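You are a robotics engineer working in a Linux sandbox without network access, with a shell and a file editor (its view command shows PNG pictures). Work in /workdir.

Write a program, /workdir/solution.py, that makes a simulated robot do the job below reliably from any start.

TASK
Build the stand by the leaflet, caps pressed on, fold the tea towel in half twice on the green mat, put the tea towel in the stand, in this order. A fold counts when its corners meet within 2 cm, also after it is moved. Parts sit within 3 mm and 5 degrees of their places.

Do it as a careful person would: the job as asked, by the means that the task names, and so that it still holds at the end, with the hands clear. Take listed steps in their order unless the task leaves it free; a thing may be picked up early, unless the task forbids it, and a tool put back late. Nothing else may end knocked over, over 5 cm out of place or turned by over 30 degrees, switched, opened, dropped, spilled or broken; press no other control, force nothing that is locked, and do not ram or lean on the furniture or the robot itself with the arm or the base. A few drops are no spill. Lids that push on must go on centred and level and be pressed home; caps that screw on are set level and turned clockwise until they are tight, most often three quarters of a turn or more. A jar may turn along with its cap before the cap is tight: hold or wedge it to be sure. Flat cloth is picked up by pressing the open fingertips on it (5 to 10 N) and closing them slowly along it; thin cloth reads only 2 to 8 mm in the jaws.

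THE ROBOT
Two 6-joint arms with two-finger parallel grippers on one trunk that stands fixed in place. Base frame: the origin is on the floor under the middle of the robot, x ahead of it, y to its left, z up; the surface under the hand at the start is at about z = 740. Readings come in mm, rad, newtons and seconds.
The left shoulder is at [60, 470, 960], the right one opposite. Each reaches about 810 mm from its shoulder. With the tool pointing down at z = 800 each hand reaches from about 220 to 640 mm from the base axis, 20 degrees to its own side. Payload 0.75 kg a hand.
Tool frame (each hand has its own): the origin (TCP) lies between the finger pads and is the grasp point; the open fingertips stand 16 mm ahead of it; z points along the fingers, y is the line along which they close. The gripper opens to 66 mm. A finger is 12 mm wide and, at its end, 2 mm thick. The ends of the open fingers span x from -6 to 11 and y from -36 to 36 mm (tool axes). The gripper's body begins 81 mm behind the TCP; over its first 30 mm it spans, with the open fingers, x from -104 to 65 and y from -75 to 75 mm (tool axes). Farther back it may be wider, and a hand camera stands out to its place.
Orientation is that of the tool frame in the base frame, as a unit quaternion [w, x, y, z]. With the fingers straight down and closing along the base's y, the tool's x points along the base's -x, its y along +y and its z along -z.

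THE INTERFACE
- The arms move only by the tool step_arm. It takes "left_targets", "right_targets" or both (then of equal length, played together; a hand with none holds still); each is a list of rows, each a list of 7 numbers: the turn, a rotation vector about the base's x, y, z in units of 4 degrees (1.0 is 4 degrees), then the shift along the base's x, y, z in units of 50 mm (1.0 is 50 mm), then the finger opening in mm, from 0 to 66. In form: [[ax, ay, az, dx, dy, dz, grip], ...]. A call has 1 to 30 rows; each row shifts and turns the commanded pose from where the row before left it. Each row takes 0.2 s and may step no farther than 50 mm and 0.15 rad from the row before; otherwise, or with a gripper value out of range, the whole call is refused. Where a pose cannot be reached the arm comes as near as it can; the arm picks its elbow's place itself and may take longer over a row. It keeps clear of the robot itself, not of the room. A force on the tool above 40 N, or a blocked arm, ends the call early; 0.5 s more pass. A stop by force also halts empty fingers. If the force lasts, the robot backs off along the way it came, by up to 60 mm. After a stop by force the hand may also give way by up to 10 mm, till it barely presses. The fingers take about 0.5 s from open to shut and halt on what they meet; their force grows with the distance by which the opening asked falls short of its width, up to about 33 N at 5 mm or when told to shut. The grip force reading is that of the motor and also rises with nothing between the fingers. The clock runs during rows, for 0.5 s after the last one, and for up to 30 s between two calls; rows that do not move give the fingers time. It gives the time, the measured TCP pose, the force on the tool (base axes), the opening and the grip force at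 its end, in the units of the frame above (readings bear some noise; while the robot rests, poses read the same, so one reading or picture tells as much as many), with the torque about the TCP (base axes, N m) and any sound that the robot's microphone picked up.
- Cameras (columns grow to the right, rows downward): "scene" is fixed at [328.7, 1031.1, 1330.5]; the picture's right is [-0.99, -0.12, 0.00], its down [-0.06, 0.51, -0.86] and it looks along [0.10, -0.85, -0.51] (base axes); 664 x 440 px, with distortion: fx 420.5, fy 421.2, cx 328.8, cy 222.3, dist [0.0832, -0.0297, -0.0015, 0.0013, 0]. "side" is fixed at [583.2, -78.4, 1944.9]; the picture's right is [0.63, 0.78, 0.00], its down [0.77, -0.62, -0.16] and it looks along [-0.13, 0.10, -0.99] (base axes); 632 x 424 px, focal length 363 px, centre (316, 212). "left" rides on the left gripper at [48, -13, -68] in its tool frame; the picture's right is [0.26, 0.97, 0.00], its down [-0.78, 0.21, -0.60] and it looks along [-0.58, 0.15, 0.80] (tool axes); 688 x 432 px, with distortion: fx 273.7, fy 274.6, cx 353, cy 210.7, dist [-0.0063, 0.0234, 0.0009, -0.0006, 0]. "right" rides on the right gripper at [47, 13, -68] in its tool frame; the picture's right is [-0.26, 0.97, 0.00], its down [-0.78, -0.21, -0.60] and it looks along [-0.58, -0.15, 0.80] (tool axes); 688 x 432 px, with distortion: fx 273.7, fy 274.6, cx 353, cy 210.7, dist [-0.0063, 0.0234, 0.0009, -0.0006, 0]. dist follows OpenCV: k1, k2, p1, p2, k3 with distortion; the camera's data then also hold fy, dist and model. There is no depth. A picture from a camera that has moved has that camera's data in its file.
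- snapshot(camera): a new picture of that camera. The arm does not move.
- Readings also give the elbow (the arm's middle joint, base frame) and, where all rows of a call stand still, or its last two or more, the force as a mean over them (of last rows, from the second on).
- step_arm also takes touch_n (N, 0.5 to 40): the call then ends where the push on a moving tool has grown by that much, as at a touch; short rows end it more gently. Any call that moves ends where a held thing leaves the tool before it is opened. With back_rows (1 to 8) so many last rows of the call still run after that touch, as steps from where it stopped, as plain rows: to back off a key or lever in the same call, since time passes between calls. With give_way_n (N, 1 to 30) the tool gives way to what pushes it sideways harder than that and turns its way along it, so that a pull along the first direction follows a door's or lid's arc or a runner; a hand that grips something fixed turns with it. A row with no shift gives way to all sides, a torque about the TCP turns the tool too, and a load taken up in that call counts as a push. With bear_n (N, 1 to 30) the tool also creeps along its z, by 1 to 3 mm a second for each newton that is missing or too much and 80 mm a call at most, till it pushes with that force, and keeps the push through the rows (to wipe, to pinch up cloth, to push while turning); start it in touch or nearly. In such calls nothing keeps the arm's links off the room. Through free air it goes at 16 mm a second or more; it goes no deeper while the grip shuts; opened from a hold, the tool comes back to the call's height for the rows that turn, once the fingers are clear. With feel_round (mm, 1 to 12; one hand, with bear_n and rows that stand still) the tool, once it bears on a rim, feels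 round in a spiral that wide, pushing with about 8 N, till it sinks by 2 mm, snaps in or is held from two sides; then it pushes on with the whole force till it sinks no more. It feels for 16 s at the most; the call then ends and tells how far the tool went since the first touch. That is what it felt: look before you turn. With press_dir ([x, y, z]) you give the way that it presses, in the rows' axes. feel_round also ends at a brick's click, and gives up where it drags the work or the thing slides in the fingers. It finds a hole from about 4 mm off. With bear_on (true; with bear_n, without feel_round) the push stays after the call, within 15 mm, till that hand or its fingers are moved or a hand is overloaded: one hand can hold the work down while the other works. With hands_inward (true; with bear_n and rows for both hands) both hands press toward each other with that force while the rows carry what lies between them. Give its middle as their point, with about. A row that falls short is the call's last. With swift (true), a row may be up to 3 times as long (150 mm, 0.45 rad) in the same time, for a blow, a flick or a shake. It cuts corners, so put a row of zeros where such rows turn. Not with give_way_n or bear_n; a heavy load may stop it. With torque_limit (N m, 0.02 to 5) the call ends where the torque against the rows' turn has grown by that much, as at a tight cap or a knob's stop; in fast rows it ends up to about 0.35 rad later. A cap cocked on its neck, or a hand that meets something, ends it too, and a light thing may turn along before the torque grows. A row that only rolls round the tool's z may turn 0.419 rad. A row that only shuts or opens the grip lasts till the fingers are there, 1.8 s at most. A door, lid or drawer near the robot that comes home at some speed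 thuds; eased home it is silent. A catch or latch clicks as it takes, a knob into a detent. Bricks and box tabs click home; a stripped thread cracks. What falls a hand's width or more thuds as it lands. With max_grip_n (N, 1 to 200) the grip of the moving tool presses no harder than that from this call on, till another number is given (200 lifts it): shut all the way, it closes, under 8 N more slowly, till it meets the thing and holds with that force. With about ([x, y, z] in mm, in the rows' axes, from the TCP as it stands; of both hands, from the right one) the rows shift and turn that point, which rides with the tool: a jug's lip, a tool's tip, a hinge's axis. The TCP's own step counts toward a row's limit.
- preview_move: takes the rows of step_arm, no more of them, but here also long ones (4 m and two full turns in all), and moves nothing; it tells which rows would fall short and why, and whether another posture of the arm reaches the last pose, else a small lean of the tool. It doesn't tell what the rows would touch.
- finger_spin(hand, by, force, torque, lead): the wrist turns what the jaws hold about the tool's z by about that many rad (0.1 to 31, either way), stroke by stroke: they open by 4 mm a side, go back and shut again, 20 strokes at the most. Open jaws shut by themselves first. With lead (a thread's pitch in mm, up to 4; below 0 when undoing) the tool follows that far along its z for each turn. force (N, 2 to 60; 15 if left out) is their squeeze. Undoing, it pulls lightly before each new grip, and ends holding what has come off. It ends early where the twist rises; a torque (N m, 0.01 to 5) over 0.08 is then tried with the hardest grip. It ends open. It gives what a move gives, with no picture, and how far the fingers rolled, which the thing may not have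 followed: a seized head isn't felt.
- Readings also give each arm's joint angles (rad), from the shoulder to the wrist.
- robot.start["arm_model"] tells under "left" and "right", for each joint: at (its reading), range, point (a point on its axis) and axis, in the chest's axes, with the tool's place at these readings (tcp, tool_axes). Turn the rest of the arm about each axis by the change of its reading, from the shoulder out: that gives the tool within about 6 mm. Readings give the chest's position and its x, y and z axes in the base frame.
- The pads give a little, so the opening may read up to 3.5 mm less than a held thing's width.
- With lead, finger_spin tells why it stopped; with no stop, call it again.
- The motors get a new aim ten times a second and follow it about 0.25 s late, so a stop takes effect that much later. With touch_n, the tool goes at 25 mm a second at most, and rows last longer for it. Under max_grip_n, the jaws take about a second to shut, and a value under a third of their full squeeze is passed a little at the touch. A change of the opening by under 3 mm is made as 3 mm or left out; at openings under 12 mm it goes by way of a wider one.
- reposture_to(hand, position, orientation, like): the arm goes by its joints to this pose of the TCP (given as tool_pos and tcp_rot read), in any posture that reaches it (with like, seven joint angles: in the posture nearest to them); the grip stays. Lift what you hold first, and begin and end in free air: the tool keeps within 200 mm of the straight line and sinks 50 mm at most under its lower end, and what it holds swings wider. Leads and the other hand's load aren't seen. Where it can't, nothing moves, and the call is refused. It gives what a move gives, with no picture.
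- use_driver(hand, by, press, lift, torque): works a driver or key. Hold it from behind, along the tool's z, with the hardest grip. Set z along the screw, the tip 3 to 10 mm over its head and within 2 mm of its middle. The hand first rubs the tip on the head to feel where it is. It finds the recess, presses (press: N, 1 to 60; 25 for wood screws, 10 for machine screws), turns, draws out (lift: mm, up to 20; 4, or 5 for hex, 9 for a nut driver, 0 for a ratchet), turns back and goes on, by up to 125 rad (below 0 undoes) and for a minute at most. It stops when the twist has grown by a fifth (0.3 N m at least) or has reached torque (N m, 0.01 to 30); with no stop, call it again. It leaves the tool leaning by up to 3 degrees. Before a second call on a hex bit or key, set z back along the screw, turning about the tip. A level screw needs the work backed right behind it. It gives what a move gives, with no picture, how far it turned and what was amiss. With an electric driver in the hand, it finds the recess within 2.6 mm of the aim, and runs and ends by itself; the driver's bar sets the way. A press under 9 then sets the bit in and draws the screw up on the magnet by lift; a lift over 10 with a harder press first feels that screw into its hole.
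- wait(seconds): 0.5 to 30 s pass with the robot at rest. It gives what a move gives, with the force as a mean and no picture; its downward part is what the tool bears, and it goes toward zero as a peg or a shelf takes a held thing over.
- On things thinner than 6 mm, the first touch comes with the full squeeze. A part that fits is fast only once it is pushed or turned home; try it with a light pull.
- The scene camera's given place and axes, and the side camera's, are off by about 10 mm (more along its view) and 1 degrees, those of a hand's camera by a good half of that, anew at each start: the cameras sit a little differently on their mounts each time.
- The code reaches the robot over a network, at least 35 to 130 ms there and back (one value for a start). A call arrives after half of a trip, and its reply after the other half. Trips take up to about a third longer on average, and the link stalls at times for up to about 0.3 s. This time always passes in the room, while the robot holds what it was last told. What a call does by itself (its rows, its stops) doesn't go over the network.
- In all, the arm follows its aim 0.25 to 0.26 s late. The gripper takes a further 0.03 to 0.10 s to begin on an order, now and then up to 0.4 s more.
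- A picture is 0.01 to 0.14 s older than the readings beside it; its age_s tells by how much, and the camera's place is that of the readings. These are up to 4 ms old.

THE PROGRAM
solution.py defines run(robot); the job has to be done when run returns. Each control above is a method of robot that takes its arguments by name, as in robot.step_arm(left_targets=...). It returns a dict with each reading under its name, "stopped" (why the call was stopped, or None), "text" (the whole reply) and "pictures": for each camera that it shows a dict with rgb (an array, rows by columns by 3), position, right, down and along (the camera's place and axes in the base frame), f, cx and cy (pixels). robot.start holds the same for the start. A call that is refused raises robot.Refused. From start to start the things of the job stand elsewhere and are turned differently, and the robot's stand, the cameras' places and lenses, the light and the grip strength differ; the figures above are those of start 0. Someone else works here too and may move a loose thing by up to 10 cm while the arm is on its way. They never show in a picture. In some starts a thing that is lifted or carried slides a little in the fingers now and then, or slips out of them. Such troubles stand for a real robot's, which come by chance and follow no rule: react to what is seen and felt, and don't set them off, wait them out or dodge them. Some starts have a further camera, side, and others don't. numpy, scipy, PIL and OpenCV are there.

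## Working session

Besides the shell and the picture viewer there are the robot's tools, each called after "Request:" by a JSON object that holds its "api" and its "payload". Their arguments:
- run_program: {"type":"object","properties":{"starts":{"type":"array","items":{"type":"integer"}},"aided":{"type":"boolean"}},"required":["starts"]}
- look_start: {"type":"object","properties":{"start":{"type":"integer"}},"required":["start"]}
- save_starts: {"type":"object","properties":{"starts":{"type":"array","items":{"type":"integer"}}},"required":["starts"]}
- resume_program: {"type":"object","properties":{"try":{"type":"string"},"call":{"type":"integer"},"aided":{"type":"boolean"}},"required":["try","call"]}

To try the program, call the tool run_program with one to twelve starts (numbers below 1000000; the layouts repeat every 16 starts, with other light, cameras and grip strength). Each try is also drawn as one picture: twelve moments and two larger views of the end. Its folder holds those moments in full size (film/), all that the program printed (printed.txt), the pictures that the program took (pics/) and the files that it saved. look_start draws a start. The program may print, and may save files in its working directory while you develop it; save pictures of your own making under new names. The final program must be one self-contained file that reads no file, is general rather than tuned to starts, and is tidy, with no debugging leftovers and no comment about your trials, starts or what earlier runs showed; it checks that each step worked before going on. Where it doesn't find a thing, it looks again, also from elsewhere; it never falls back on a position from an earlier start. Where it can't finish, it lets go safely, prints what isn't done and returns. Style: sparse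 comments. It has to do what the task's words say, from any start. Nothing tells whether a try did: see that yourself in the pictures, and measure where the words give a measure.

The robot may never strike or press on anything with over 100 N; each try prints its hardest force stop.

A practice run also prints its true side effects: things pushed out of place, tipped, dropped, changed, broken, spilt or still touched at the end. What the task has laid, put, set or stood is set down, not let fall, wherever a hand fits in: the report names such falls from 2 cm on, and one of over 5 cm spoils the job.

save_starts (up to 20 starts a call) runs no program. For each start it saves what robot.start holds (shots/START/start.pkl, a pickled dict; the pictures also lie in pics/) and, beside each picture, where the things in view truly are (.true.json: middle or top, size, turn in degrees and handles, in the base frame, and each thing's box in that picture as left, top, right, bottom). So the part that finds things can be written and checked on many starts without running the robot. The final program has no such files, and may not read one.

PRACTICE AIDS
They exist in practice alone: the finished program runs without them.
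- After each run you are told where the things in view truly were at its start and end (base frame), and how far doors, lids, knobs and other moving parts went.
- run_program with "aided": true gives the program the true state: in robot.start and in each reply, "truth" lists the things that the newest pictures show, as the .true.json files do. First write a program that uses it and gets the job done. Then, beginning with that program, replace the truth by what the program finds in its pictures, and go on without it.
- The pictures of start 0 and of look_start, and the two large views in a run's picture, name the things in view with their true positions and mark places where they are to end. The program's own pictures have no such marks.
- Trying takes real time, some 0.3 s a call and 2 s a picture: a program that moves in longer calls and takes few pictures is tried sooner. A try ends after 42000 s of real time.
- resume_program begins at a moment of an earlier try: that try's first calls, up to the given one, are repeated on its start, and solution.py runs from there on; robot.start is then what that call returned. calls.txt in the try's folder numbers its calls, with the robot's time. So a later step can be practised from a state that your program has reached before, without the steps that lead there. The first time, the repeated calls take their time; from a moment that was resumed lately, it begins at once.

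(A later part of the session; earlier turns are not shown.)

```bash
cd /workdir && grep -a -n "BUILT\|^TROUBLE\|PECK\|SEAT\|SLID\|HELD\|CHECKPOINT\|STAND\|CAP\|PROUD" runs/160_start332/log.txt | awk -F: '$1>=378' | cut -c1-230 | head -100
```

```text
378:PECK long slat 1 [ 0.63 -5.3 ] -1.48 [-0.61 -0.55 -0.61  0.36] [-0.88 -0.43 -0.89 -0.15] [-1.8 -0.6  0.3]
381:PECK long slat 1 [ -7.7  -10.48] -2.16 [-0.61 -0.55 -0.61  0.36] [-0.6  -0.44 -0.6   0.29] [ 0.  -0.6  0.6]
382:SEAT [1.52 0.91] [-1.6 -0.5  9.7] [ 0.58 -0.28  1.21]
385:STAND [ 466.98 -464.03  750.18] 10.46 0.7275065 moved [-0.23 -0.43  0.24] [-0.03  0.02  0.11]
386:BUILT 6 1.0 0.7 call 695 True
387:CHECKPOINT part 6 of the stand 695 t 1170.1
395:HELD [-1.38  0.2  18.57] 0.37 [0.55 0.  ] 0.67138195
402:SLID
405:STAND [ 467.02 -464.17  749.99] 10.38 0.6927425 moved [ 0.02 -0.14 -0.19] [-0.04  0.03 -0.08]
410:HELD [-1.87  0.22 19.19] 0.55 [0.58 0.01] 0.8178127
422:PECK short slat 0 [-10.51  -8.19] 0.14 [0.85 0.21 0.11 0.22] [-1.28  0.49 -1.59  0.5 ] [-3.7  0.4  1. ]
423:SEAT [1.01 2.78] [-3.8  0.2  6.8] [-0.34  0.59  1.89]
426:STAND [ 466.97 -463.88  750.02] 10.43 0.7600618 moved [0.   0.3  0.04] [-0.02  0.02  0.05]
427:BUILT 7 1.0 0.72 call 768 True
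428:CHECKPOINT part 7 of the stand 768 t 1294.9
435:TROUBLE 776 a short slat is not where it was | add fetch_and_mount pass_slat measure
439:STAND [ 466.99 -463.89  749.68] 10.39 0.7722611 moved [ 0.02 -0.01 -0.35] [-0.03  0.03 -0.04]
440:BUILT 7 0.64 0.33 call 783 False
470:HELD [-1.28  0.24 18.97] 0.25 [-0.42 -0.  ] 0.86309373
475:STAND [ 470.05 -466.08  749.09] 8.57 0.41 moved [ 2.62 -2.7  -0.58] [ 0.01 -0.01 -1.82]
480:STAND [ 442.27 -443.09  751.06] 20.58 0.75352305 moved [0.52 0.9  0.02] [-0.03  0.02 -0.1 ]
487:PECK short slat 0 [-7.04 -7.58] 0.51 [ 0.77 -0.41  0.42 -0.41] [0.07 0.2  0.14 0.19] [0.2 0.1 1.4]
488:SEAT [-1.54 -0.7 ] [-1.2  0.3  5. ] [-0.43 -0.53 -1.12]
491:STAND [ 442.22 -443.08  750.83] 20.55 0.6041903 moved [-0.05  0.02 -0.23] [-0.03  0.04 -0.02]
492:BUILT 8 1.0 0.58 call 875 True
493:CHECKPOINT part 8 of the stand 875 t 1461.4
500:HELD [-0.43  0.26 47.83] 0.49 [-0.32 -0.  ] 0.8070691
502:TROUBLE 887 a move was stopped: stopped in row 5 (right hand): the held thing left the tool; the commanded pose is now the measured one | add fetch_and_mount mount check_stand look travel move move_together
506:STAND [ 442.24 -442.91  750.85] 20.48 0.59977317 moved [0.08 0.15 0.03] [-0.02  0.02 -0.08]
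507:BUILT 8 0.03 0.16 call 897 False
524:HELD [-0.38  0.19 47.09] 0.47 [-0.33  0.  ] 0.6605096
534:PECK price board 0 [-6.11 -6.78] 0.0 [ 0.58 -0.54  0.62 -0.54] [-1.13 -0.07 -0.09 -0.08] [ 0.1 -0.2  0.6]
537:SEAT [4.52 3.15] [-1.  -0.8 13.1] [-0.57 -0.02  3.83]
540:STAND [ 442.28 -442.94  750.43] 20.59 0.6602551 moved [ 0.03 -0.04 -0.42] [-0.01  0.04  0.11]
541:BUILT 9 0.65 0.61 call 959 True
542:CHECKPOINT part 9 of the stand 959 t 1602.8
552:CAP [575.19 231.85 760.3 ] [0. 0. 1.] 0.98
557:CAP [322.4  -21.02 748.12] [0. 0. 1.] 0.94
567:CAPSUNK 17.8 [  2.87  -0.67 -11.17] 22.3
570:STAND [ 442.16 -443.01  749.92] 20.55 0.6321444 moved [-0.14 -0.02 -0.51] [ 0.01  0.03 -0.04]
574:CAP [ 356.09 -584.    806.87] [0. 0. 1.] 0.95
575:CAPPED [ 0.36 -2.    2.4 ] 0.95
580:PROUD -0.01
583:STAND [ 442.21 -443.01  749.43] 20.6 0.68605095 moved [ 0.05 -0.01 -0.5 ] [0.01 0.02 0.05]
584:CHECKPOINT cap 1 1033 t 1726.3
588:CAP [651.56 230.9  758.95] [0. 0. 1.] 0.97
594:CAP [324.56 -20.2  749.27] [0. 0. 1.] 0.95
602:CAPSUNK 3.1 [ 1.11  0.96 -9.34] 22.3
605:STAND [ 442.16 -444.87  749.14] 20.79 0.56071943 moved [-0.7  -1.72 -0.3 ] [-0.03 -0.    0.19]
609:CAP [ 286.1  -393.93  805.21] [0. 0. 1.] 0.97
610:CAPPED [0.77 3.29 2.25] 0.97
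613:STAND [ 442.24 -445.02  748.83] 20.89 0.6126884 moved [ 0.02 -0.17 -0.3 ] [-0.03 -0.    0.1 ]
614:CHECKPOINT cap 2 1085 t 1807.1
624:TROUBLE 1108 a move was stopped: stopped in row 7 (right hand): the force on the tool passed its limit at 42 N (the readings are from after the stop); the commanded pose is now the measured one | fold_lengthwise square_towel s
681:CHECKPOINT the first fold 1229 t 2025.9
687:TROUBLE 1237 a move was stopped: stopped in row 6 (right hand): the force on the tool passed its limit at 46 N (the readings are from after the stop); the commanded pose is now the measured one | fold_across <genexpr> scoop mo
694:TROUBLE 1248 a move was stopped: stopped in row 6 (right hand): the force on the tool passed its limit at 44 N (the readings are from after the stop); the commanded pose is now the measured one | fold_across <genexpr> scoop mo
701:TROUBLE 1259 a move was stopped: stopped in row 6 (right hand): the force on the tool passed its limit at 42 N (the readings are from after the stop); the commanded pose is now the measured one | fold_across <genexpr> scoop mo
708:TROUBLE 1270 a move was stopped: stopped in row 6 (right hand): the force on the tool passed its limit at 45 N (the readings are from after the stop); the commanded pose is now the measured one | fold_across <genexpr> scoop mo
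715:TROUBLE 1281 a move was stopped: stopped in row 6 (right hand): the force on the tool passed its limit at 45 N (the readings are from after the stop); the commanded pose is now the measured one | fold_across <genexpr> scoop mo
722:TROUBLE 1292 a move was stopped: stopped in row 6 (right hand): the force on the tool passed its limit at 48 N (the readings are from after the stop); the commanded pose is now the measured one | fold_across <genexpr> scoop mo
729:TROUBLE 1303 a move was stopped: stopped in row 6 (right hand): the force on the tool passed its limit at 46 N (the readings are from after the stop); the commanded pose is now the measured one | fold_across <genexpr> scoop mo
736:TROUBLE 1314 a move was stopped: stopped in row 6 (right hand): the force on the tool passed its limit at 44 N (the readings are from after the stop); the commanded pose is now the measured one | fold_across <genexpr> scoop mo
```

View /workdir/runs/160_start332/film.png

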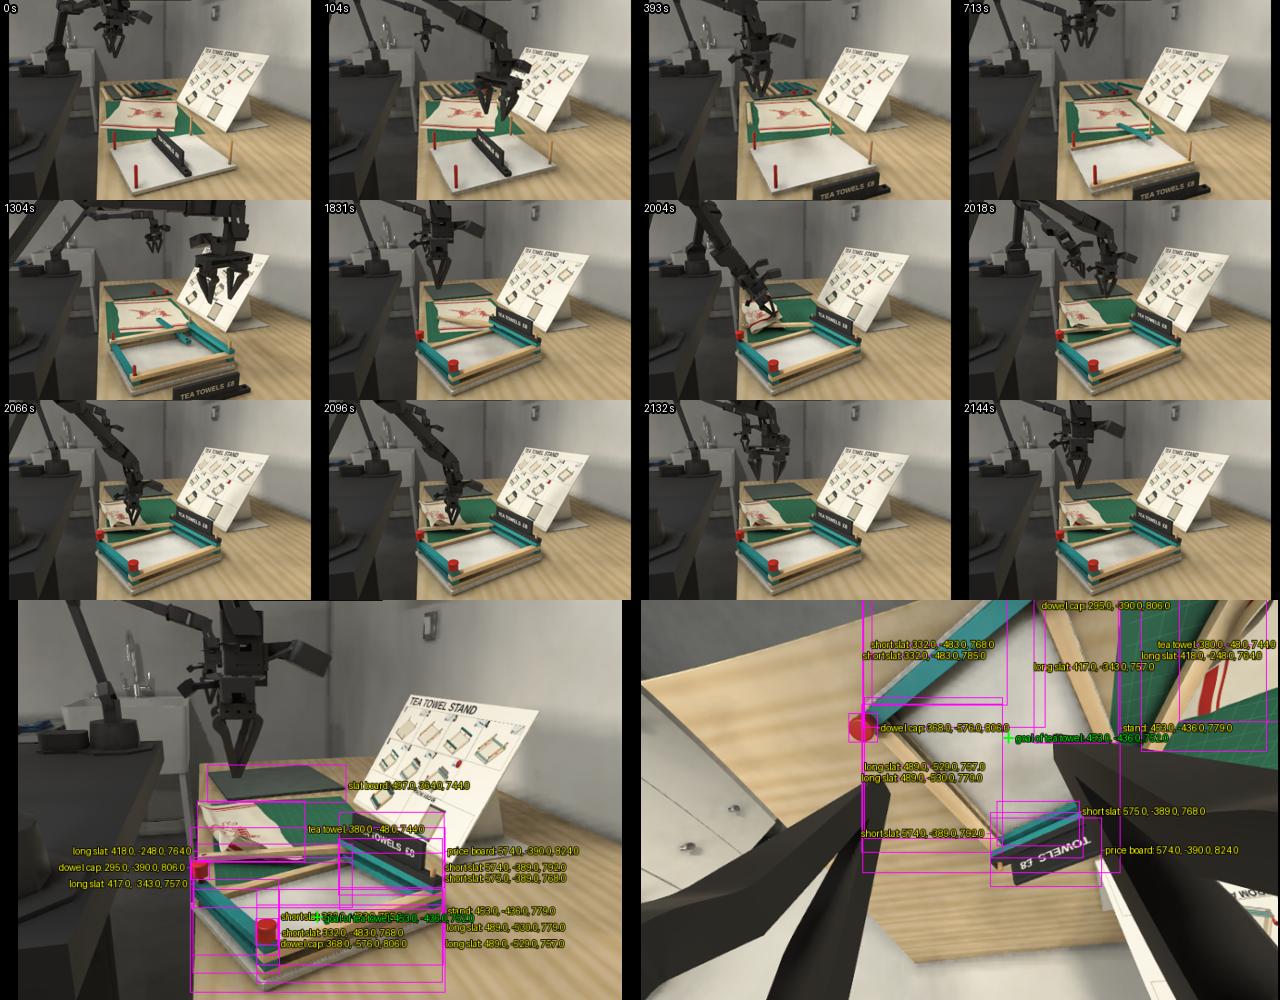

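```bash
cd /workdir && sed -n 192,250p runs/160_start332/log.txt | cut -c1-200 | grep -av "^   " ; echo ......; sed -n 428,487p runs/160_start332/log.txt | cut -c1-200; ls runs/160_start332/film; cd dev; python3 t126.py 160_start332 | tail -40
```

```text
SLID
TROUBLE 360 a move was stopped: stopped in row 7 (right hand): the held thing left the tool; the commanded pose is now the measured one | add fetch_and_mount lay_on_swap put travel move move_together
PEEK 361 trouble [[358,160,741],[361,-239,741],[634,-249,741],[632,147,741]] gaps [274,-13,0] [273,-10,0]
STAND [ 468.83 -463.91  750.47] 10.1 0.7092486 moved [ 0.07 -0.13 -0.49] [-0.02 -0.01 -0.08]
BUILT 2 0.0 0.5 call 371 False
SLATS l(478,355,750)0.98 l(435,349,750)0.96 s(558,405,750)0.95 s(600,411,750)0.94 s(683,384,746)0.72 s(526,-315,742)0.36 [577.67 232.62 757.   653.11 229.33 757.  ]
BAR tipped short slat [685.12 386.39 750.07] 108.47 1.62 1
TAKE left tipped short slat 0.0 [ 0.64 -2.57 24.49] [-5.24 10.76]
TROUBLE 409 the left hand missed a tipped short slat | add fetch_and_mount pass_slat hand_over take
PEEK 410 trouble [[358,160,741],[361,-239,741],[634,-249,741],[632,147,741]] gaps [274,-13,0] [273,-10,0]
STAND [ 468.87 -463.58  750.81] 10.21 0.71575266 moved [0.09 0.32 0.34] [0.01 0.04 0.11]
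BUILT 2 0.0 0.51 call 416 False
SLATS l(478,355,749)0.97 l(435,349,750)0.95 s(558,405,750)0.95 s(600,411,750)0.94 s(721,402,732)0.55 [577.63 232.52 757.   652.88 229.47 757.  ]
BAR tipped short slat [717.33 400.24 743.1 ] 119.48 0.76 1
TAKE left tipped short slat 10.1 [-0.24  0.09 23.47] [-12.57  17.75]
BAR short slat [391.04 -27.22 742.01] 90.32 0.76 1
TAKE right short slat 16.8 [-1.6  -0.86 19.4 ] [-0.  0.]
HELD [-1.6   0.38 19.36] 0.11 [-0.34 -0.  ] 0.8266004
......
CHECKPOINT part 7 of the stand 768 t 1294.9
   shot 771 left bar t 1299.3 [697.98 416.83 860.86]
BAR short slat [721.22 402.44 732.48] -60.59 0.0 0
   shot 774 left bar t 1302.3 [673.97 393.73 916.36]
BAR short slat [721.22 402.44 732.48] -60.59 0.0 0
   shot 776 left bar t 1304.0 [623.84 386.89 973.63]
BAR short slat [721.22 402.44 732.48] -60.59 0.0 0
TROUBLE 776 a short slat is not where it was | add fetch_and_mount pass_slat measure
PEEK 777 trouble [[357,159,741],[361,-239,741],[634,-249,741],[632,147,741]] gaps [275,-12,0] [273,-10,0]
   shot 781 right measure_stand t 1313.0 [ 335.65 -424.1   945.25]
   shot 783 right measure_stand t 1316.8 [ 577.94 -531.9   940.69]
STAND [ 466.99 -463.89  749.68] 10.39 0.7722611 moved [ 0.02 -0.01 -0.35] [-0.03  0.03 -0.04]
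BUILT 7 0.64 0.33 call 783 False
   shot 785 left survey t 1318.9 [ 311.02  421.22 1045.04]
   shot 787 left survey t 1320.9 [ 420.92  331.19 1044.6 ]
   shot 789 left survey t 1322.9 [ 530.63  430.24 1043.88]
   shot 791 left survey t 1324.7 [ 583.49  358.39 1038.82]
   shot 793 left survey t 1326.3 [ 638.85  403.43 1020.86]
   shot 795 left survey t 1329.1 [ 513.62  164.62 1036.69]
   shot 798 left survey t 1331.9 [ 395.83  129.27 1046.3 ]
   shot 800 left survey t 1334.1 [ 226.12  130.7  1045.44]
   shot 803 right survey t 1341.1 [ 512.04 -165.55 1033.63]
   shot 805 right survey t 1343.1 [ 394.6  -131.59 1044.2 ]
   shot 807 right survey t 1345.3 [ 223.63 -130.38 1044.07]
   shot 809 right survey t 1348.4 [ 339.32 -431.29 1043.  ]
   shot 811 right survey t 1350.6 [ 508.35 -381.72 1041.05]
SLATS s(522,-316,761)0.70 [577.76 233.   757.   652.77 229.24 757.  ]
   shot 815 right bar t 1362.4 [ 540.12 -314.03  889.73]
BAR short slat [ 521.51 -319.11  766.64] 101.7 0.52 1
   shot 817 right bar t 1364.7 [ 498.24 -322.97  948.7 ]
BAR short slat [ 522.36 -316.8   762.35] 101.9 0.67 1
   shot 819 right bar t 1367.8 [ 476.35 -327.16 1015.21]
BAR short slat [ 522.3  -316.72  762.27] 101.87 0.72 1
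      settle [ 1.59  0.54  2.44  0.02 -0.35 -0.04]
      settle [ 1.28  0.45  0.53  0.1  -0.42 -0.13]
TAKE right short slat 16.8 [-0.26 -1.76 17.57] [-0.  0.]
   shot 835 right bar t 1397.1 [344.62 -24.59 868.51]
BAR short slat [323.57 -22.44 740.76] 89.4 0.96 1
      settle [ 2.31  2.89  3.56  0.46 -0.38  0.23]
      settle [ 0.51 -0.78  0.38 -0.03 -0.06  0.22]
TAKE right short slat 16.8 [-1.28 -2.33 19.02] [-0.  0.]
   shot 843 right take_to_mount t 1407.2 [321.36 -23.6  759.8 ]
HELD [-1.28  0.24 18.97] 0.25 [-0.42 -0.  ] 0.86309373
   shot 846 right check_stand t 1412.7 [ 346.55 -424.03  905.43]
   check 0.41174716 [-0.08  0.96 -0.01]
   shot 848 right measure_stand t 1413.9 [ 335.44 -424.01  943.1 ]
   shot 851 right measure_stand t 1418.5 [ 578.84 -531.43  940.06]
STAND [ 470.05 -466.08  749.09] 8.57 0.41 moved [ 2.62 -2.7  -0.58] [ 0.01 -0.01 -1.82]
   shot 853 right survey t 1422.4 [ 341.42 -431.71 1044.16]
   shot 855 right survey t 1424.6 [ 510.17 -381.57 1043.23]
   shot 857 right measure_stand t 1428.4 [ 306.86 -428.22  946.67]
   shot 859 right measure_stand t 1432.3 [ 564.49 -490.95  941.81]
STAND [ 442.27 -443.09  751.06] 20.58 0.75352305 moved [0.52 0.9  0.02] [-0.03  0.02 -0.1 ]
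      home [1.07 0.38 0.05 0.16] [0 1 1 0 1 0]
      home [-0.75  0.05  0.41 -0.1 ] [0 0 0 0 0 0]
   shot 863 right mount t 1438.3 [ 321.95 -489.69  831.03]
      pivot -0.69 -0.05
   shot 866 right pivot t 1447.6 [ 321.33 -489.43  818.13]
      pivot -0.01 0.51
PECK short slat 0 [-7.04 -7.58] 0.51 [ 0.77 -0.41  0.42 -0.41] [0.07 0.2  0.14 0.19] [0.2 0.1 1.4]
00_0s.png
01_104s.png
02_393s.png
03_713s.png
04_1304s.png
05_1831s.png
06_2004s.png
07_2018s.png
08_2066s.png
09_2096s.png
10_2132s.png
11_2144s.png
4 cal ('long ', (434, 354, 754), -82.0)
4 cal ('long ', (476, 360, 754), -82.0)
4 cal ('short', (513, 406, 754), -82.0)
4 cal ('short', (555, 412, 754), -82.0)
4 cal ('short', (597, 418, 754), -82.0)
4 cal ('short', (680, 393, 751), -69.0)
182 bar ('long ', (327, -16, 745), 91.0)
212 measure_stand ('long ', (328, -21, 745), 91.0)
254 take_to_mount ('long ', (326, -22, 746), 90.0)
274 measure_stand ('long ', (499, -555, 757), 11.0)
321 measure_stand ('long ', (460, -358, 757), -169.0)
338 bar ('short', (324, -16, 745), -89.0)
369 measure_stand ('short', (531, -309, 764), -77.0)
414 measure_stand ('short', (715, 410, 749), -60.0)
461 bar ('short', (395, -24, 747), -89.0)
490 measure_stand ('short', (607, -431, 768), -79.0)
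508 bar ('short', (328, -16, 745), -89.0)
535 measure_stand ('short', (328, -20, 745), -89.0)
547 take_to_mount ('short', (327, -20, 746), -90.0)
569 measure_stand ('short', (351, -481, 768), -79.0)
616 measure_stand ('long ', (498, -555, 779), -169.0)
693 measure_stand ('long ', (459, -358, 781), -169.0)
693 measure_stand ('short', (530, -308, 765), -77.0)
766 measure_stand ('short', (530, -309, 768), -77.0)
766 measure_stand ('short', (606, -431, 791), -79.0)
835 bar ('long ', (490, -529, 757), 21.0)
835 bar ('long ', (416, -343, 757), -159.0)
835 bar ('long ', (490, -530, 779), -159.0)
835 bar ('long ', (454, -197, 765), 130.0)
835 bar ('short', (331, -484, 768), -68.0)
835 bar ('short', (574, -389, 768), -69.0)
873 measure_stand ('short', (332, -484, 785), -69.0)
948 pivot ('short', (573, -388, 792), -68.0)
957 measure_stand ('long ', (453, -197, 764), 131.0)
1117 look_over_mat ('long ', (461, -192, 764), 126.0)
1140 look_over_mat ('long ', (438, -214, 764), 140.0)
1163 look_over_mat ('long ', (423, -235, 764), 152.0)
1231 measure_end ('long ', (413, -259, 764), 163.0)
1264 measure_end ('long ', (415, -255, 764), 161.0)
1275 measure_end ('long ', (416, -253, 764), 161.0)
```

```bash
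cd /workdir && grep -a -n "CHECKPOINT\|^TROUBLE" runs/160_start326/log.txt | cut -c1-200; n=$(grep -a -n "CHECKPOINT part 8" runs/160_start326/log.txt | cut -d: -f1); sed -n "$n,+60p" runs/160_start326/log.txt | cut -c1-200
```

```text
22:CHECKPOINT calibrating the hands 40 t 67.5
45:CHECKPOINT clearing the base 90 t 143.3
72:CHECKPOINT making room 155 t 254.7
124:CHECKPOINT part 1 of the stand 243 t 406.3
178:CHECKPOINT part 2 of the stand 330 t 554.1
202:CHECKPOINT part 3 of the stand 372 t 631.5
228:CHECKPOINT part 4 of the stand 417 t 711.8
256:CHECKPOINT part 5 of the stand 466 t 798.6
341:CHECKPOINT part 6 of the stand 612 t 1041.0
382:CHECKPOINT part 7 of the stand 687 t 1169.3
406:CHECKPOINT part 8 of the stand 730 t 1249.6
413:TROUBLE 740 a move was stopped: stopped in row 12 (right hand): the held thing left the tool; the commanded pose is now the measured one | add fetch_and_mount mount check_stand look travel move mo
429:TROUBLE 763 a price board is not where it was | add fetch_and_mount take_to_mount measure
445:TROUBLE 781 a price board is not where it was | add fetch_and_mount take_to_mount measure
461:TROUBLE 800 a price board is not where it was | add fetch_and_mount take_to_mount measure
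477:TROUBLE 819 a price board is not where it was | add fetch_and_mount take_to_mount measure
493:TROUBLE 838 a price board is not where it was | add fetch_and_mount take_to_mount measure
509:TROUBLE 857 a price board is not where it was | add fetch_and_mount take_to_mount measure
525:TROUBLE 875 a price board is not where it was | add fetch_and_mount take_to_mount measure
CHECKPOINT part 8 of the stand 730 t 1249.6
   shot 732 right bar t 1256.0 [ 471.48 -530.29  869.06]
BAR price board [ 467.56 -513.11  738.36] 13.41 0.7 1
TAKE right price board 6.8 [-1.53 -0.97 47.34] [-0.  0.]
   shot 738 right take_to_mount t 1264.7 [ 465.88 -512.43  785.7 ]
HELD [-1.53 -0.31 47.34] 0.16 [-0.13  0.03] 0.6587069
   STOP stopped in row 12 (right hand): the held thing left the tool; the commanded pose is now the measured one []
TROUBLE 740 a move was stopped: stopped in row 12 (right hand): the held thing left the tool; the commanded pose is now the measured one | add fetch_and_mount mount check_stand look travel move move_t
PEEK 741 trouble [[299,252,741],[310,-149,741],[584,-148,741],[573,250,741]] gaps [274,-2,0] [274,1,0]
   shot 749 right measure_stand t 1278.2 [ 289.72 -297.16  945.07]
   shot 751 right measure_stand t 1282.2 [ 538.7  -391.4   941.63]
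STAND [ 423.11 -327.92  750.57] 13.73 0.7480843 moved [-0.2   0.03 -0.15] [0.01 0.03 0.01]
BUILT 8 0.01 0.37 call 751 False
   shot 753 right bar t 1288.3 [ 467.59 -513.98  929.76]
BAR fallen price board [ 469.4  -512.04  740.  ] 13.34 0.0 0
   shot 755 right bar t 1290.8 [ 455.6  -464.84  992.37]
BAR fallen price board [ 469.4  -512.04  740.  ] 13.34 0.0 0
   shot 757 right bar t 1293.5 [ 470.84 -531.18  870.04]
BAR price board [ 469.4  -512.04  740.  ] 13.34 0.0 0
   shot 760 right bar t 1297.0 [ 461.71 -488.29  927.09]
BAR price board [ 469.4  -512.04  740.  ] 13.34 0.0 0
   shot 763 right bar t 1300.5 [ 457.26 -466.5   995.56]
BAR price board [ 469.4  -512.04  740.  ] 13.34 0.0 0
TROUBLE 763 a price board is not where it was | add fetch_and_mount take_to_mount measure
PEEK 764 trouble [[299,252,741],[310,-149,741],[584,-148,741],[573,250,741]] gaps [274,-2,0] [274,1,0]
   shot 768 right measure_stand t 1307.4 [ 288.97 -296.43  944.78]
   shot 770 right measure_stand t 1311.3 [ 538.91 -390.99  941.03]
STAND [ 423.23 -327.78  750.41] 13.75 0.70244735 moved [ 0.15  0.1  -0.16] [0.01 0.02 0.02]
BUILT 8 0.01 0.36 call 770 False
   shot 772 right bar t 1317.5 [ 467.58 -513.37  929.45]
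BAR fallen price board [ 469.4  -512.04  740.  ] 13.34 0.0 0
   shot 774 right bar t 1319.9 [ 455.51 -466.06  994.1 ]
BAR fallen price board [ 469.4  -512.04  740.  ] 13.34 0.0 0
   shot 776 right bar t 1322.6 [ 472.38 -530.6   869.76]
BAR price board [ 469.4  -512.04  740.  ] 13.34 0.0 0
   shot 779 right bar t 1325.9 [ 460.95 -487.01  926.11]
BAR price board [ 469.4  -512.04  740.  ] 13.34 0.0 0
   shot 781 right bar t 1328.5 [ 456.32 -467.68  994.27]
BAR price board [ 469.4  -512.04  740.  ] 13.34 0.0 0
TROUBLE 781 a price board is not where it was | add fetch_and_mount take_to_mount measure
PEEK 782 trouble [[299,252,741],[310,-149,741],[584,-148,741],[573,250,741]] gaps [274,-2,0] [274,1,0]
   shot 787 right measure_stand t 1336.3 [ 290.19 -295.63  945.6 ]
   shot 789 right measure_stand t 1340.2 [ 538.32 -389.9   940.83]
STAND [ 423.03 -327.82  750.52] 13.77 0.70082057 moved [-0.21  0.01  0.11] [0.   0.02 0.02]
BUILT 8 0.0 0.36 call 789 False
   shot 791 right bar t 1346.4 [ 467.88 -513.96  929.84]
BAR fallen price board [ 469.4  -512.04  740.  ] 13.34 0.0 0
   shot 793 right bar t 1348.9 [ 455.91 -465.34  992.87]
BAR fallen price board [ 469.4  -512.04  740.  ] 13.34 0.0 0
   shot 795 right bar t 1351.7 [ 470.87 -530.5   869.56]
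BAR price board [ 469.4  -512.04  740.  ] 13.34 0.0 0
   shot 798 right bar t 1355.2 [ 460.85 -487.99  927.5 ]
BAR price board [ 469.4  -512.04  740.  ] 13.34 0.0 0
   shot 800 right bar t 1357.9 [ 456.22 -467.98  994.37]
BAR price board [ 469.4  -512.04  740.  ] 13.34 0.0 0
TROUBLE 800 a price board is not where it was | add fetch_and_mount take_to_mount measure
PEEK 801 trouble [[299,252,741],[310,-149,741],[584,-148,741],[573,250,741]] gaps [274,-2,0] [274,1,0]
   shot 805 right measure_stand t 1365.0 [ 288.51 -297.31  943.63]
   shot 807 right measure_stand t 1368.9 [ 538.41 -390.4   941.33]
STAND [ 423.33 -327.78  750.71] 13.75 0.7679758 moved [ 0.3  -0.02  0.19] [ 0.    0.01 -0.02]
BUILT 8 0.0 0.36 call 807 False
```

View /workdir/runs/160_start326/film.png

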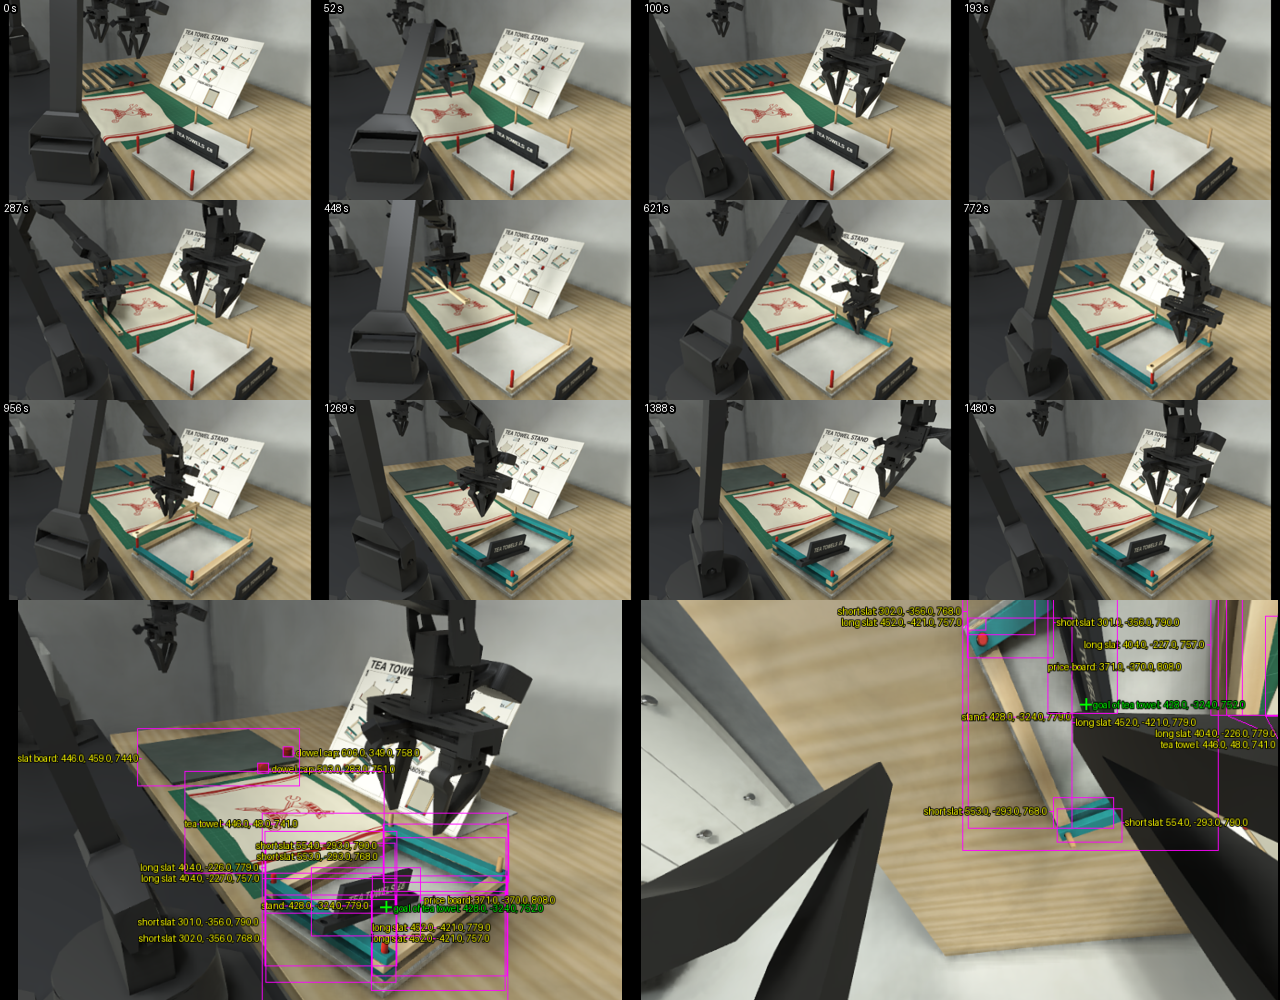

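```bash
cd /workdir && ls -d runs/1{4[2-9],5[6-9],60}_start* | wc -l; for d in runs/1{4[2-9],5[6-9],60}_start*; do [ -f $d/log.txt ] && grep -a "^TROUBLE.*left the tool" $d/log.txt | sed -e "s/a move was stopped: stopped in//" -e "s/the held thing left the tool; the commanded pose is now the measured one//" -e "s/^TROUBLE/${d#runs/}/" -e "s/ move move_together//" -e "s/add fetch_and_mount//" | cut -c1-120; done
```

```text
134
142_start238 655  row 9 (left hand):  |  pass_slat hand_over lay_on_swap put travel
142_start243 506  row 5 (right hand):  |  mount check_stand look travel
143_start246 423  row 8 (right hand):  |  mount check_stand look travel
143_start251 604  row 5 (right hand):  |  mount check_stand look travel
143_start252 165  row 6 (right hand):  |  mount check_stand look travel
143_start252 518  row 6 (right hand):  |  mount check_stand look travel
143_start256 356  row 5 (right hand):  |  mount check_stand look travel
143_start256 436  row 16 (left hand):  |  pass_slat hand_over lay_on_swap put travel
143_start257 210  row 6 (right hand):  |  mount check_stand look travel
144_start258 492  row 5 (right hand):  |  mount check_stand look travel
144_start264 662  row 4 (right hand):  |  lay_on_swap put travel
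144_start267 176  row 8 (left hand):  |  pass_slat hand_over lay_on_swap put travel
144_start267 238  row 12 (right hand):  |  mount check_stand look travel
144_start267 443  row 5 (right hand):  |  mount check_stand look travel
144_start268 197  row 8 (left hand):  |  pass_slat hand_over lay_on_swap put travel
144_start269 324  row 11 (left hand):  |  pass_slat hand_over lay_on_swap put travel
147_start270 186  row 6 (right hand):  |  mount check_stand look travel
147_start270 605  row 5 (right hand):  |  mount check_stand look travel
147_start275 187  row 6 (right hand):  |  mount check_stand look travel
147_start275 473  row 7 (left hand):  |  pass_slat hand_over lay_on_swap put travel
147_start281 199  row 9 (left hand):  |  pass_slat hand_over lay_on_swap put travel
149_start294 578  row 6 (left hand):  |  pass_slat hand_over lay_on_swap put travel
149_start297 414  row 5 (left hand):  |  pass_slat hand_over lay_on_swap put travel
149_start297 538  row 5 (left hand):  |  pass_slat hand_over lay_on_swap put travel
149_start297 729  row 6 (left hand):  |  pass_slat hand_over lay_on_swap put travel
149_start299 670  row 5 (right hand):  |  mount check_stand look travel
149_start300 402  row 6 (right hand):  |  mount check_stand look travel
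149_start303 210  row 6 (right hand):  |  mount check_stand look travel
149_start303 362  row 7 (right hand):  |  mount check_stand look travel
149_start304 175  row 5 (left hand):  |  pass_slat hand_over lay_on_swap put travel
149_start304 322  row 6 (right hand):  |  mount check_stand look travel
158_start337 427  row 7 (right hand):  |  mount lift_inward
158_start337 684  row 18 (right hand):  |  lay_on_swap put travel
158_start340 366  row 5 (left hand):  |  pass_slat hand_over lay_on_swap put travel
158_start341 227  row 5 (right hand):  |  mount lift_inward
158_start342 456  row 6 (left hand):  |  pass_slat hand_over lay_on_swap put travel
158_start344 395  row 9 (right hand):  |  lay_on_swap put travel
158_start344 541  row 7 (left hand):  |  pass_slat hand_over lay_on_swap put travel
158_start347 203  row 7 (left hand):  |  pass_slat hand_over lay_on_swap put travel
158_start347 438  row 6 (right hand):  |  mount lift_inward
158_start347 708  row 6 (right hand):  |  mount lift_inward
159_start312 173  row 6 (left hand):  |  pass_slat hand_over lay_on_swap put travel
159_start312 708  row 6 (right hand):  |  mount check_stand look travel
159_start312 733  row 5 (right hand):  |  mount check_stand look travel
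159_start315 301  row 8 (right hand):  |  mount lift_inward
159_start330 526  row 7 (right hand):  |  mount lift_inward
160_start326 740  row 12 (right hand):  |  mount check_stand look travel
160_start327 312  row 8 (right hand):  |  mount lift_inward
160_start332 360  row 7 (right hand):  |  lay_on_swap put travel
160_start332 887  row 5 (right hand):  |  mount check_stand look travel
160_start346 651  row 5 (right hand):  |  mount lift_inward
160_start368 684  row 6 (right hand):  |  mount check_stand look travel
```

```bash
cd /workdir && cat src/e_find.py | sed -n 1,260p
```

```text
# ---------------------------------------------------------------- the parts and how they are found

SLAT_WIDTH, SLAT_HEIGHT, HOLE, HOLE_INSET = 18.0, 11.0, 4.85, 10.0
BASE, TRAY = TABLE + 12.0, TABLE + 9.0
DOWEL_X, DOWEL_Y, DOWEL, RED_TOP, WOOD_TOP = 130.0, 100.0, 3.95, 55.0, 67.0
CAP_HEIGHT, SIGN_TOP, SIGN_GRIP, SLATS_TOP = 19.0, 53.0, 31.0, 44.0
# Half lengths and half widths.
MAT, TOWEL, FOLDED = np.array([[170.0, 240.0], [140.0, 200.0], [70.0, 100.0]])
BAND = 35.5
HALF_TURN = frame(axes=rz(np.pi))


class Bar:
    """A kind of slat, or the same on its edge. Its frame lies in the middle of its underside, with x along it."""

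    def __init__(self, name, colour, length, sign=(), tipped=False):
        self.name, self.colour, self.length, self.tipped = name, colour, length, tipped
        width, self.height = (SLAT_HEIGHT, SLAT_WIDTH) if tipped else (SLAT_WIDTH, SLAT_HEIGHT)
        self.span = length - 2 * HOLE_INSET
        self.block = np.array([[-length / 2, -width / 2, 0], [length / 2, width / 2, self.height]])
        self.holes = np.array([[side * self.span / 2, 0, self.height] for side in (-1, 1)])
        self.shape = Shape([self.block, *sign], rings=[] if tipped else [(*hole, HOLE) for hole in self.holes])


LONG, SHORT = Bar('long slat', WOOD, 280.0), Bar('short slat', TEAL, 220.0)
TIPPED = {bar: Bar('tipped ' + bar.name, bar.colour, bar.length, tipped=True) for bar in (LONG, SHORT)}
BOARD = Bar('price board', DARK, 220.0, [[[-80, -3.8, SLAT_HEIGHT], [80, 3.8, SIGN_TOP]]])
FALLEN = Bar('fallen price board', DARK, 220.0, [[[-80, 5.5, 2], [80, SIGN_TOP - 5.5, 9]]], tipped=True)


def discs(*profile):
    return np.concatenate([ring(0, 0, z, radius, np.arange(28) * np.pi / 14)[0] for z, radius in profile])


# The cap's frame lies in its middle, with z toward its head; the stub's lies in the top of a red dowel.
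CAP = [discs((-9.5, 11), (4, 11)), discs((4, 11), (6.5, 12), (8.5, 11.3), (9.5, 9.3))]
STUB = [discs((SLATS_TOP - RED_TOP, DOWEL), (-1, DOWEL), (0, DOWEL - 0.8))]


def stand_shape(blocks=(), screens=()):
    """The stand's frame lies in the middle of the base's top, with x toward the wooden dowels."""
    rods = [(x, y, 0, WOOD_TOP if x > 0 else RED_TOP, DOWEL) for x in (-DOWEL_X, DOWEL_X) for y in (-DOWEL_Y, DOWEL_Y)]
    return Shape([[[-143, -113, -12], [143, 113, 0]], *blocks], rods, screens=screens)


def share_of(colour, points, shots):
    """Which share of the points has that colour, going by the pictures that see them."""
    seen = np.array([shot.colour_at(points) for shot in shots])
    return (seen == colour).sum(0).sum(-1) / np.maximum((seen > 0).sum(0).sum(-1), 1)


def best_rectangle(chart, merits, half_x, half_y, band, step):
    """The level pose (height zero) of the rectangle with the most merit just inside it and the least just outside.

    Also gives the share of its outline that the merits bear out.
    """
    reach = int((np.hypot(half_x, half_y) + band) / chart.cell)
    x, y = np.meshgrid(*[np.arange(-reach, reach + 1) * chart.cell] * 2)
    peaks = []
    for turn in rad(np.arange(-90, 90, step)):
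        c, s = np.cos(turn), np.sin(turn)
        out = np.maximum(np.abs(c * x + s * y) - half_x, np.abs(c * y - s * x) - half_y)
        mask = (-np.clip(2 * out / chart.cell, -1, 1) * (np.abs(out) < band)).astype(np.float32)
        merit = cv2.filter2D(merits.astype(np.float32), -1, mask, borderType=cv2.BORDER_CONSTANT) / np.abs(mask).sum()
        peaks.append((merit.max(), turn, chart.place(np.unravel_index(merit.argmax(), merit.shape)[::-1])))
    share, turn, spot = max(peaks, key=lambda peak: peak[0])
    return frame(at_height(spot, 0), rz(turn)), share


def find_holes(shot, chart, z):
    """Dark spots in wood or teal: (colour, place)."""
    holes, turns = [], np.arange(8) * np.pi / 4
    green = lookup(shot.smooth[..., 1] * shot.clear, chart.pixels(shot, z))
    around = np.sort([np.roll(green, (6.8 / chart.cell * toward(turn)[:2]).round().astype(int), (1, 0))
                      for turn in turns], axis=0)
    depth = cv2.GaussianBlur(green, (0, 0), 2.2 / chart.cell) / (around[1:4].mean(0) + 1)
    lowest = (depth == cv2.erode(depth, np.ones((11, 11)))) & (depth < 0.9) & (around[0] > 0)
    for spot in chart.place(np.argwhere(lowest)[:, ::-1]):
        rim = shot.colour_at(ring(*spot, z, 7.0, turns)[0])
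        if shot.colour_at([[*spot, z]])[0] not in (UNSEEN, RED):
            holes += [(colour, at_height(spot, z)) for colour in (WOOD, TEAL) if (rim == colour).sum() >= 5]
    return holes


def slat_guesses(shot, bar, holes):
    """Poses in which the bar might lie, going by two of the holes, or by one and the edges that run from it."""
    eye, line = shot.camera[:3, 3], np.linspace(12, bar.span - 40, 30)[:, None]
    for first, second in itertools.combinations(holes, 2):
        scale = bar.span / norm(second - first)
        middle = eye + scale * ((first + second) / 2 - eye) - SLAT_HEIGHT * UP
        if -8 < middle[2] - TABLE < 35 and share_of(bar.colour, first + line * unit(second - first), [shot]) > 0.6:
            yield frame(middle, rz(bearing(second - first)))
    axes = np.array([rz(turn) for turn in rad(np.arange(0, 360, 0.5))])
    for spot in holes:
        lanes = [spot + line * axes[:, None, :, 0] + side * axes[:, None, :, 1] for side in (-13, -5, 5, 13)]
        shades = [lookup(shot.smooth * shot.clear[..., None], shot.project(lane)) for lane in lanes]
        seen = np.min(shades, axis=(0, 3)) > 0
        steps = [np.minimum(norm(a - b, axis=2) / (norm(a + b, axis=2) + 1), 0.08) for a, b in (shades[:2], shades[2:])]
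        filled = np.minimum(share_of(bar.colour, lanes[1], [shot]), share_of(bar.colour, lanes[2], [shot]))
        best = (filled + (seen * sum(steps)).sum(1) / (seen.sum(1) + 3)).argmax()
        for level in (TABLE, TRAY) if filled[best] > 0.7 else ():
            hole = eye + (spot - eye) * (level + SLAT_HEIGHT - eye[2]) / (spot[2] - eye[2])
            yield frame(hole + bar.span / 2 * axes[best, :, 0] - SLAT_HEIGHT * UP, axes[best])


def find_slats(shots, low, high):
    """The slats that lie flat in a region: (bar, pose, merit), best first. One end may be covered."""
    chart, found = Chart(low, high, 1.0), []
    every = {shot: find_holes(shot, chart, TRAY + 7) for shot in shots}
    marks = {shot: shot.project([spot for _, spot in holes]) for shot, holes in every.items() if holes}
    for shot, holes in every.items():
        for bar in (LONG, SHORT):
            spine, spread = np.linspace(*bar.holes, 30), np.array([2, 2, 2, 0.1, 0.5, 1])
            for guess in slat_guesses(shot, bar, [spot for colour, spot in holes if colour == bar.colour]):
                pose, support = fit(bar.shape, guess, [shot], spread)
                if support > 0.5 and len(shots) > 1:
                    pose, support = fit(bar.shape, pose, shots, spread)
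                colours = np.array([other.colour_at(apply(pose, spine)) for other in shots])
                if support > 0.5 and (colours == bar.colour).any(0).sum() > 10:
                    matched = sum(any(norm(pixels - other.project(hole), axis=1).min() < 4 for other, pixels in marks.items())
                                  for hole in apply(pose, bar.holes))
                    found.append((bar, pose, support * np.sqrt(np.mean(colours.any(0))) * (0.6 + 0.2 * matched)))
    return distinct(found)


def tipped_guesses(shot, bar):
    """Guesses (bar, pose, merit) at a tipped slat, going by straight lines with a strip of its colour beside them."""
    eye, along = shot.camera[:3, 3], np.arange(-bar.length, bar.length, 2.0)
    lines = [cv2.createLineSegmentDetector().detect(shot.rgb[..., channel] * shot.clear)[0] for channel in (0, 2)]
    window = np.pad(np.pad(np.full(int(bar.span / 2), 2 / bar.span), 10), 10, constant_values=-0.04)
    for first, second in shot.on_plane(np.concatenate(lines), TRAY + 14).reshape(-1, 2, 3):
        if norm(second - first) < 70 or norm((first - eye)[:2]) > 400:
            continue
        line = frame((first + second) / 2, rz(bearing(second - first)))
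        line = line @ frame([0, np.sign(apply(inverse(line), eye)[1]) * SLAT_HEIGHT / 2, 0])
        _, aside, above = apply(inverse(line), eye)
        across = np.sign(aside) * np.array([-8.5, 0, 8.5, 8.5 + bar.height * abs(aside) / above])
        lanes = apply(line, np.stack(np.broadcast_arrays(along, across[:, None], 0), -1))
        shades, colours = lookup(shot.smooth, shot.project(lanes)), shot.colour_at(lanes[1])
        steps = norm(shades - shades[1], axis=2) / (norm(shades + shades[1], axis=2) + 1)
        merits = np.tanh(np.minimum(steps[0], steps[2:].max(0)) / 0.07) * (colours == bar.colour)
        merits = np.convolve(np.where(colours == UNSEEN, 0.5, merits), window, 'same')
        if merits.max() > 0.5:
            yield bar, line @ frame([along[merits.argmax()], 0, -bar.height]), 0.7 * merits.max()


def find_tipped(shot, bar, guess):
    """The tipped slat near guess, going by the holes that it shows to a slanted view, and its merit."""
    eye, holes, depths = shot.camera[:3, 3], [], []
    x, y = np.meshgrid(np.arange(-55, 55, 0.5), np.arange(-26, 26, 0.5))
    for end in (-1, 1):
        spots = apply(guess, np.stack([x + end * bar.span / 2, y, 0 * x + bar.height / 2], -1))
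        green = cv2.GaussianBlur(lookup(shot.smooth[..., 1], shot.project(spots)), (0, 0), 3)
        coloured, red = (np.uint8(shot.colour_at(spots) == colour) for colour in (bar.colour, RED))
        solid = green * coloured * cv2.dilate(cv2.erode(coloured, np.ones((9, 9))), np.ones((29, 29)))
        depth = 1 - (green[:, 15:-15] + 1) / (np.minimum(solid[:, 30:], solid[:, :-30]) + 1)
        depth *= cv2.dilate(red, np.ones((13, 13)))[:, 15:-15] == 0
        holes.append(spots[:, 15:-15].reshape(-1, 3)[depth.argmax()])
        depths.append(depth.max())
    first, second = eye + (holes - eye) * bar.span / norm(holes[1] - holes[0])
    pose = frame((first + second) / 2, rz(bearing(second - first)))
    pose = pose @ frame([0, -4 * np.sign(apply(inverse(pose), eye)[1]), -bar.height / 2])
    say('   tipped', pose[:3, 3], np.array(depths))  #dev
    return pose, 3 * min(depths) * (-8 < pose[2, 3] - TABLE < 50)


def distinct(found):
    slats = []
    for bar, pose, merit in sorted(found, key=lambda slat: -slat[2]):
        if not any(lies_along(bar, pose, other, 14 if merit > 0.7 else 24) for _, other, _ in slats):
            slats.append((bar, pose, merit))
    return slats


def lies_along(bar, pose, other, within):
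    ends = apply(inverse(other) @ pose, bar.holes)
    return abs(ends[:, 1].mean()) < within and abs(ends[:, 0].mean()) < bar.span / 2 and np.ptp(ends[:, 1]) < 50


def find_board(shot, bar, near):
    """The price board, standing or fallen, within reach of a pose, and its merit."""
    grey = shot.smooth.max(2)
    dark = (grey < 0.42 * np.percentile(grey[shot.clear > 0], 90)) & (shot.colours == DARK)
    merits = (2.0 * cv2.morphologyEx(dark.astype(np.uint8), cv2.MORPH_CLOSE, np.ones((9, 9))) - 1) * shot.clear
    chart, half = Chart(near[:2, 3] - 250, near[:2, 3] + 250, 2.0), (80, 27) if bar is FALLEN else (108, 14)
    level = raised(best_rectangle(chart, lookup(merits, chart.pixels(shot, near[2, 3] + 15)), *half, 14, 1.0)[0], near[2, 3])
    guesses = ([pose @ frame([0, -21, 0]) for pose in (level, level @ HALF_TURN)] if bar is FALLEN
               else [level @ frame([0, across, 0]) for across in range(-15, 16, 3)])
    guesses = [search(bar.shape, guess, [shot], np.array([6, 1.5, 0, 0, 0, 1.5]), 1500) for guess in guesses]
    options = [fit(bar.shape, guess, [shot], np.array([2, 2, 2, 0.1, 0.3, 1])) for guess in guesses]
    pose, support = max(options, key=lambda option: (merits * shot.cover(bar.shape.corners, option[0])).sum())
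    filled = merits[shot.cover(bar.shape.corners, pose) > 0].mean()
    if bar is FALLEN:
        return pose, filled * (support > 0.25)
    return pose if pose[:3, 0] @ near[:3, 0] > 0 else pose @ HALF_TURN, support * (filled > 0.6)


def squared(held):
    """The pose in the hand that the pads give a bar: midway between them and parallel to them."""
    along, across = unit(held[:3, 0] * [1, 0, 1]), np.sign(held[1, 1]) * np.array([0, 1, 0])
    return frame(held[:3, 3] * [1, 0, 1], np.c_[along, across, np.cross(along, across)])


def pivoted(held, angle):
    pads = np.array([1.0, 0.0, 11.0])
    return frame(pads, ry(angle)) @ shifted(held, -pads)


def pivot_by_edges(shot, bar, held):
    fits = [fit(Shape([bar.block]), shot.tool @ pivoted(held, rad(angle)), [shot], np.array([0.01, 0.3, 0.01, 0.01, 5, 0.3]))
            for angle in (-6, -3, 0, 3, 6)]
    return turn_of(inverse(shot.tool) @ max(fits, key=lambda option: option[1])[0] @ inverse(held))[1]


def pivot_by_hole(shot, bar, held, near):
    angles = near + rad(np.arange(-3.5, 3.5, 0.04))
    lanes = [[-np.sign(held[0, 0]) * (bar.span / 2 + x), np.sign(held[1, 1]) * y, SLAT_HEIGHT]
             for x in range(-9, 10) for y in (-7, -4, -3, -2, -1, 0, 1)]
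    pixels = shot.project([apply(shot.tool @ pivoted(held, angle), lanes) for angle in angles])
    colours = lookup(shot.smooth * shot.arm.tint, pixels).reshape(len(angles), 19, -1, 3)
    hole = colours[:, 6:13].mean(1)
    rim = np.minimum(np.minimum(colours[:, :4].mean(1), colours[:, 15:].mean(1)), hole[:, :1])
    # A finger, which has no colour, may hide a part of the hole.
    depth = (np.maximum(rim - hole, 0)[..., 1] * (np.ptp(rim, axis=2) > 20)).mean(1) / colours[..., 1].max()
    return angles[depth.argmax()] if depth.max() > 0.04 else np.nan


def pivot_in_hand(before, shot, bar, held):
    """How far a held slat has turned between the pads since the picture before: roughly, and finely if its hole is seen."""
    if bar is BOARD:
        return 0.0, 0.0
    rough = pivot_by_edges(shot, bar, held) - pivot_by_edges(before, bar, held)
    fine = pivot_by_hole(shot, bar, held, rough) - pivot_by_hole(before, bar, held, 0)
    say('      pivot', float(deg(rough)), float(deg(fine)))  #dev
    return rough, fine


def find_stand(shots, mat, blocks, low, high):
    """The rough pose of the stand with these blocks on it, and whether its red dowels are where that puts them."""
    chart, level, shape = Chart(low, high, 3.0), min(SLAT_HEIGHT * (len(blocks) // 2), SLATS_TOP), stand_shape(blocks)
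    colours = chart.colours(shots, BASE + level / 2)
    merits = 1.0 * np.isin(colours, (PALE, TEAL)) - np.isin(colours, (WOOD, GREEN, RED))
    merits = np.where(on_mat(chart, mat, 25), -1, merits)
    pose = raised(best_rectangle(chart, merits, 143, 91 if level else 113, 20, 2.0)[0], BASE)
    guesses = [search(shape, pose @ frame([x, y, 0]), shots, np.array([10, 14, 0, 0, 0, 3]), 20000)
               for x, y in ((0, 0), (-18, 0), (18, 0), (0, -18), (0, 18))[:5 if blocks else 1]]
    pose, _ = max((fit(shape, guess, shots, np.array([3, 3, 2, 0.2, 0.2, 1])) for guess in guesses), key=lambda option: option[1])
    shafts = [[-DOWEL_X, y, z] for y in (-DOWEL_Y, DOWEL_Y) for z in np.arange(level + 3, RED_TOP, 3)]
    pose = max((pose, pose @ HALF_TURN), key=lambda option: share_of(RED, apply(option, shafts), shots))
    return pose, share_of(RED, apply(pose, shafts), shots)


def solid_red(red, scale):
    """The parts of a red mask, at scale pixels to the mm, that are as broad as a cap; printed lines are not."""
    _, labels, stats, _ = cv2.connectedComponentsWithStats((~red).astype(np.uint8), connectivity=4)
    filled = (red | (stats[labels, cv2.CC_STAT_AREA] < 80 * scale ** 2)).astype(np.uint8)
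    size = int(8 * scale) * 2 + 1
    core = cv2.morphologyEx(filled, cv2.MORPH_OPEN, cv2.getStructuringElement(cv2.MORPH_ELLIPSE, (size, size)))
```

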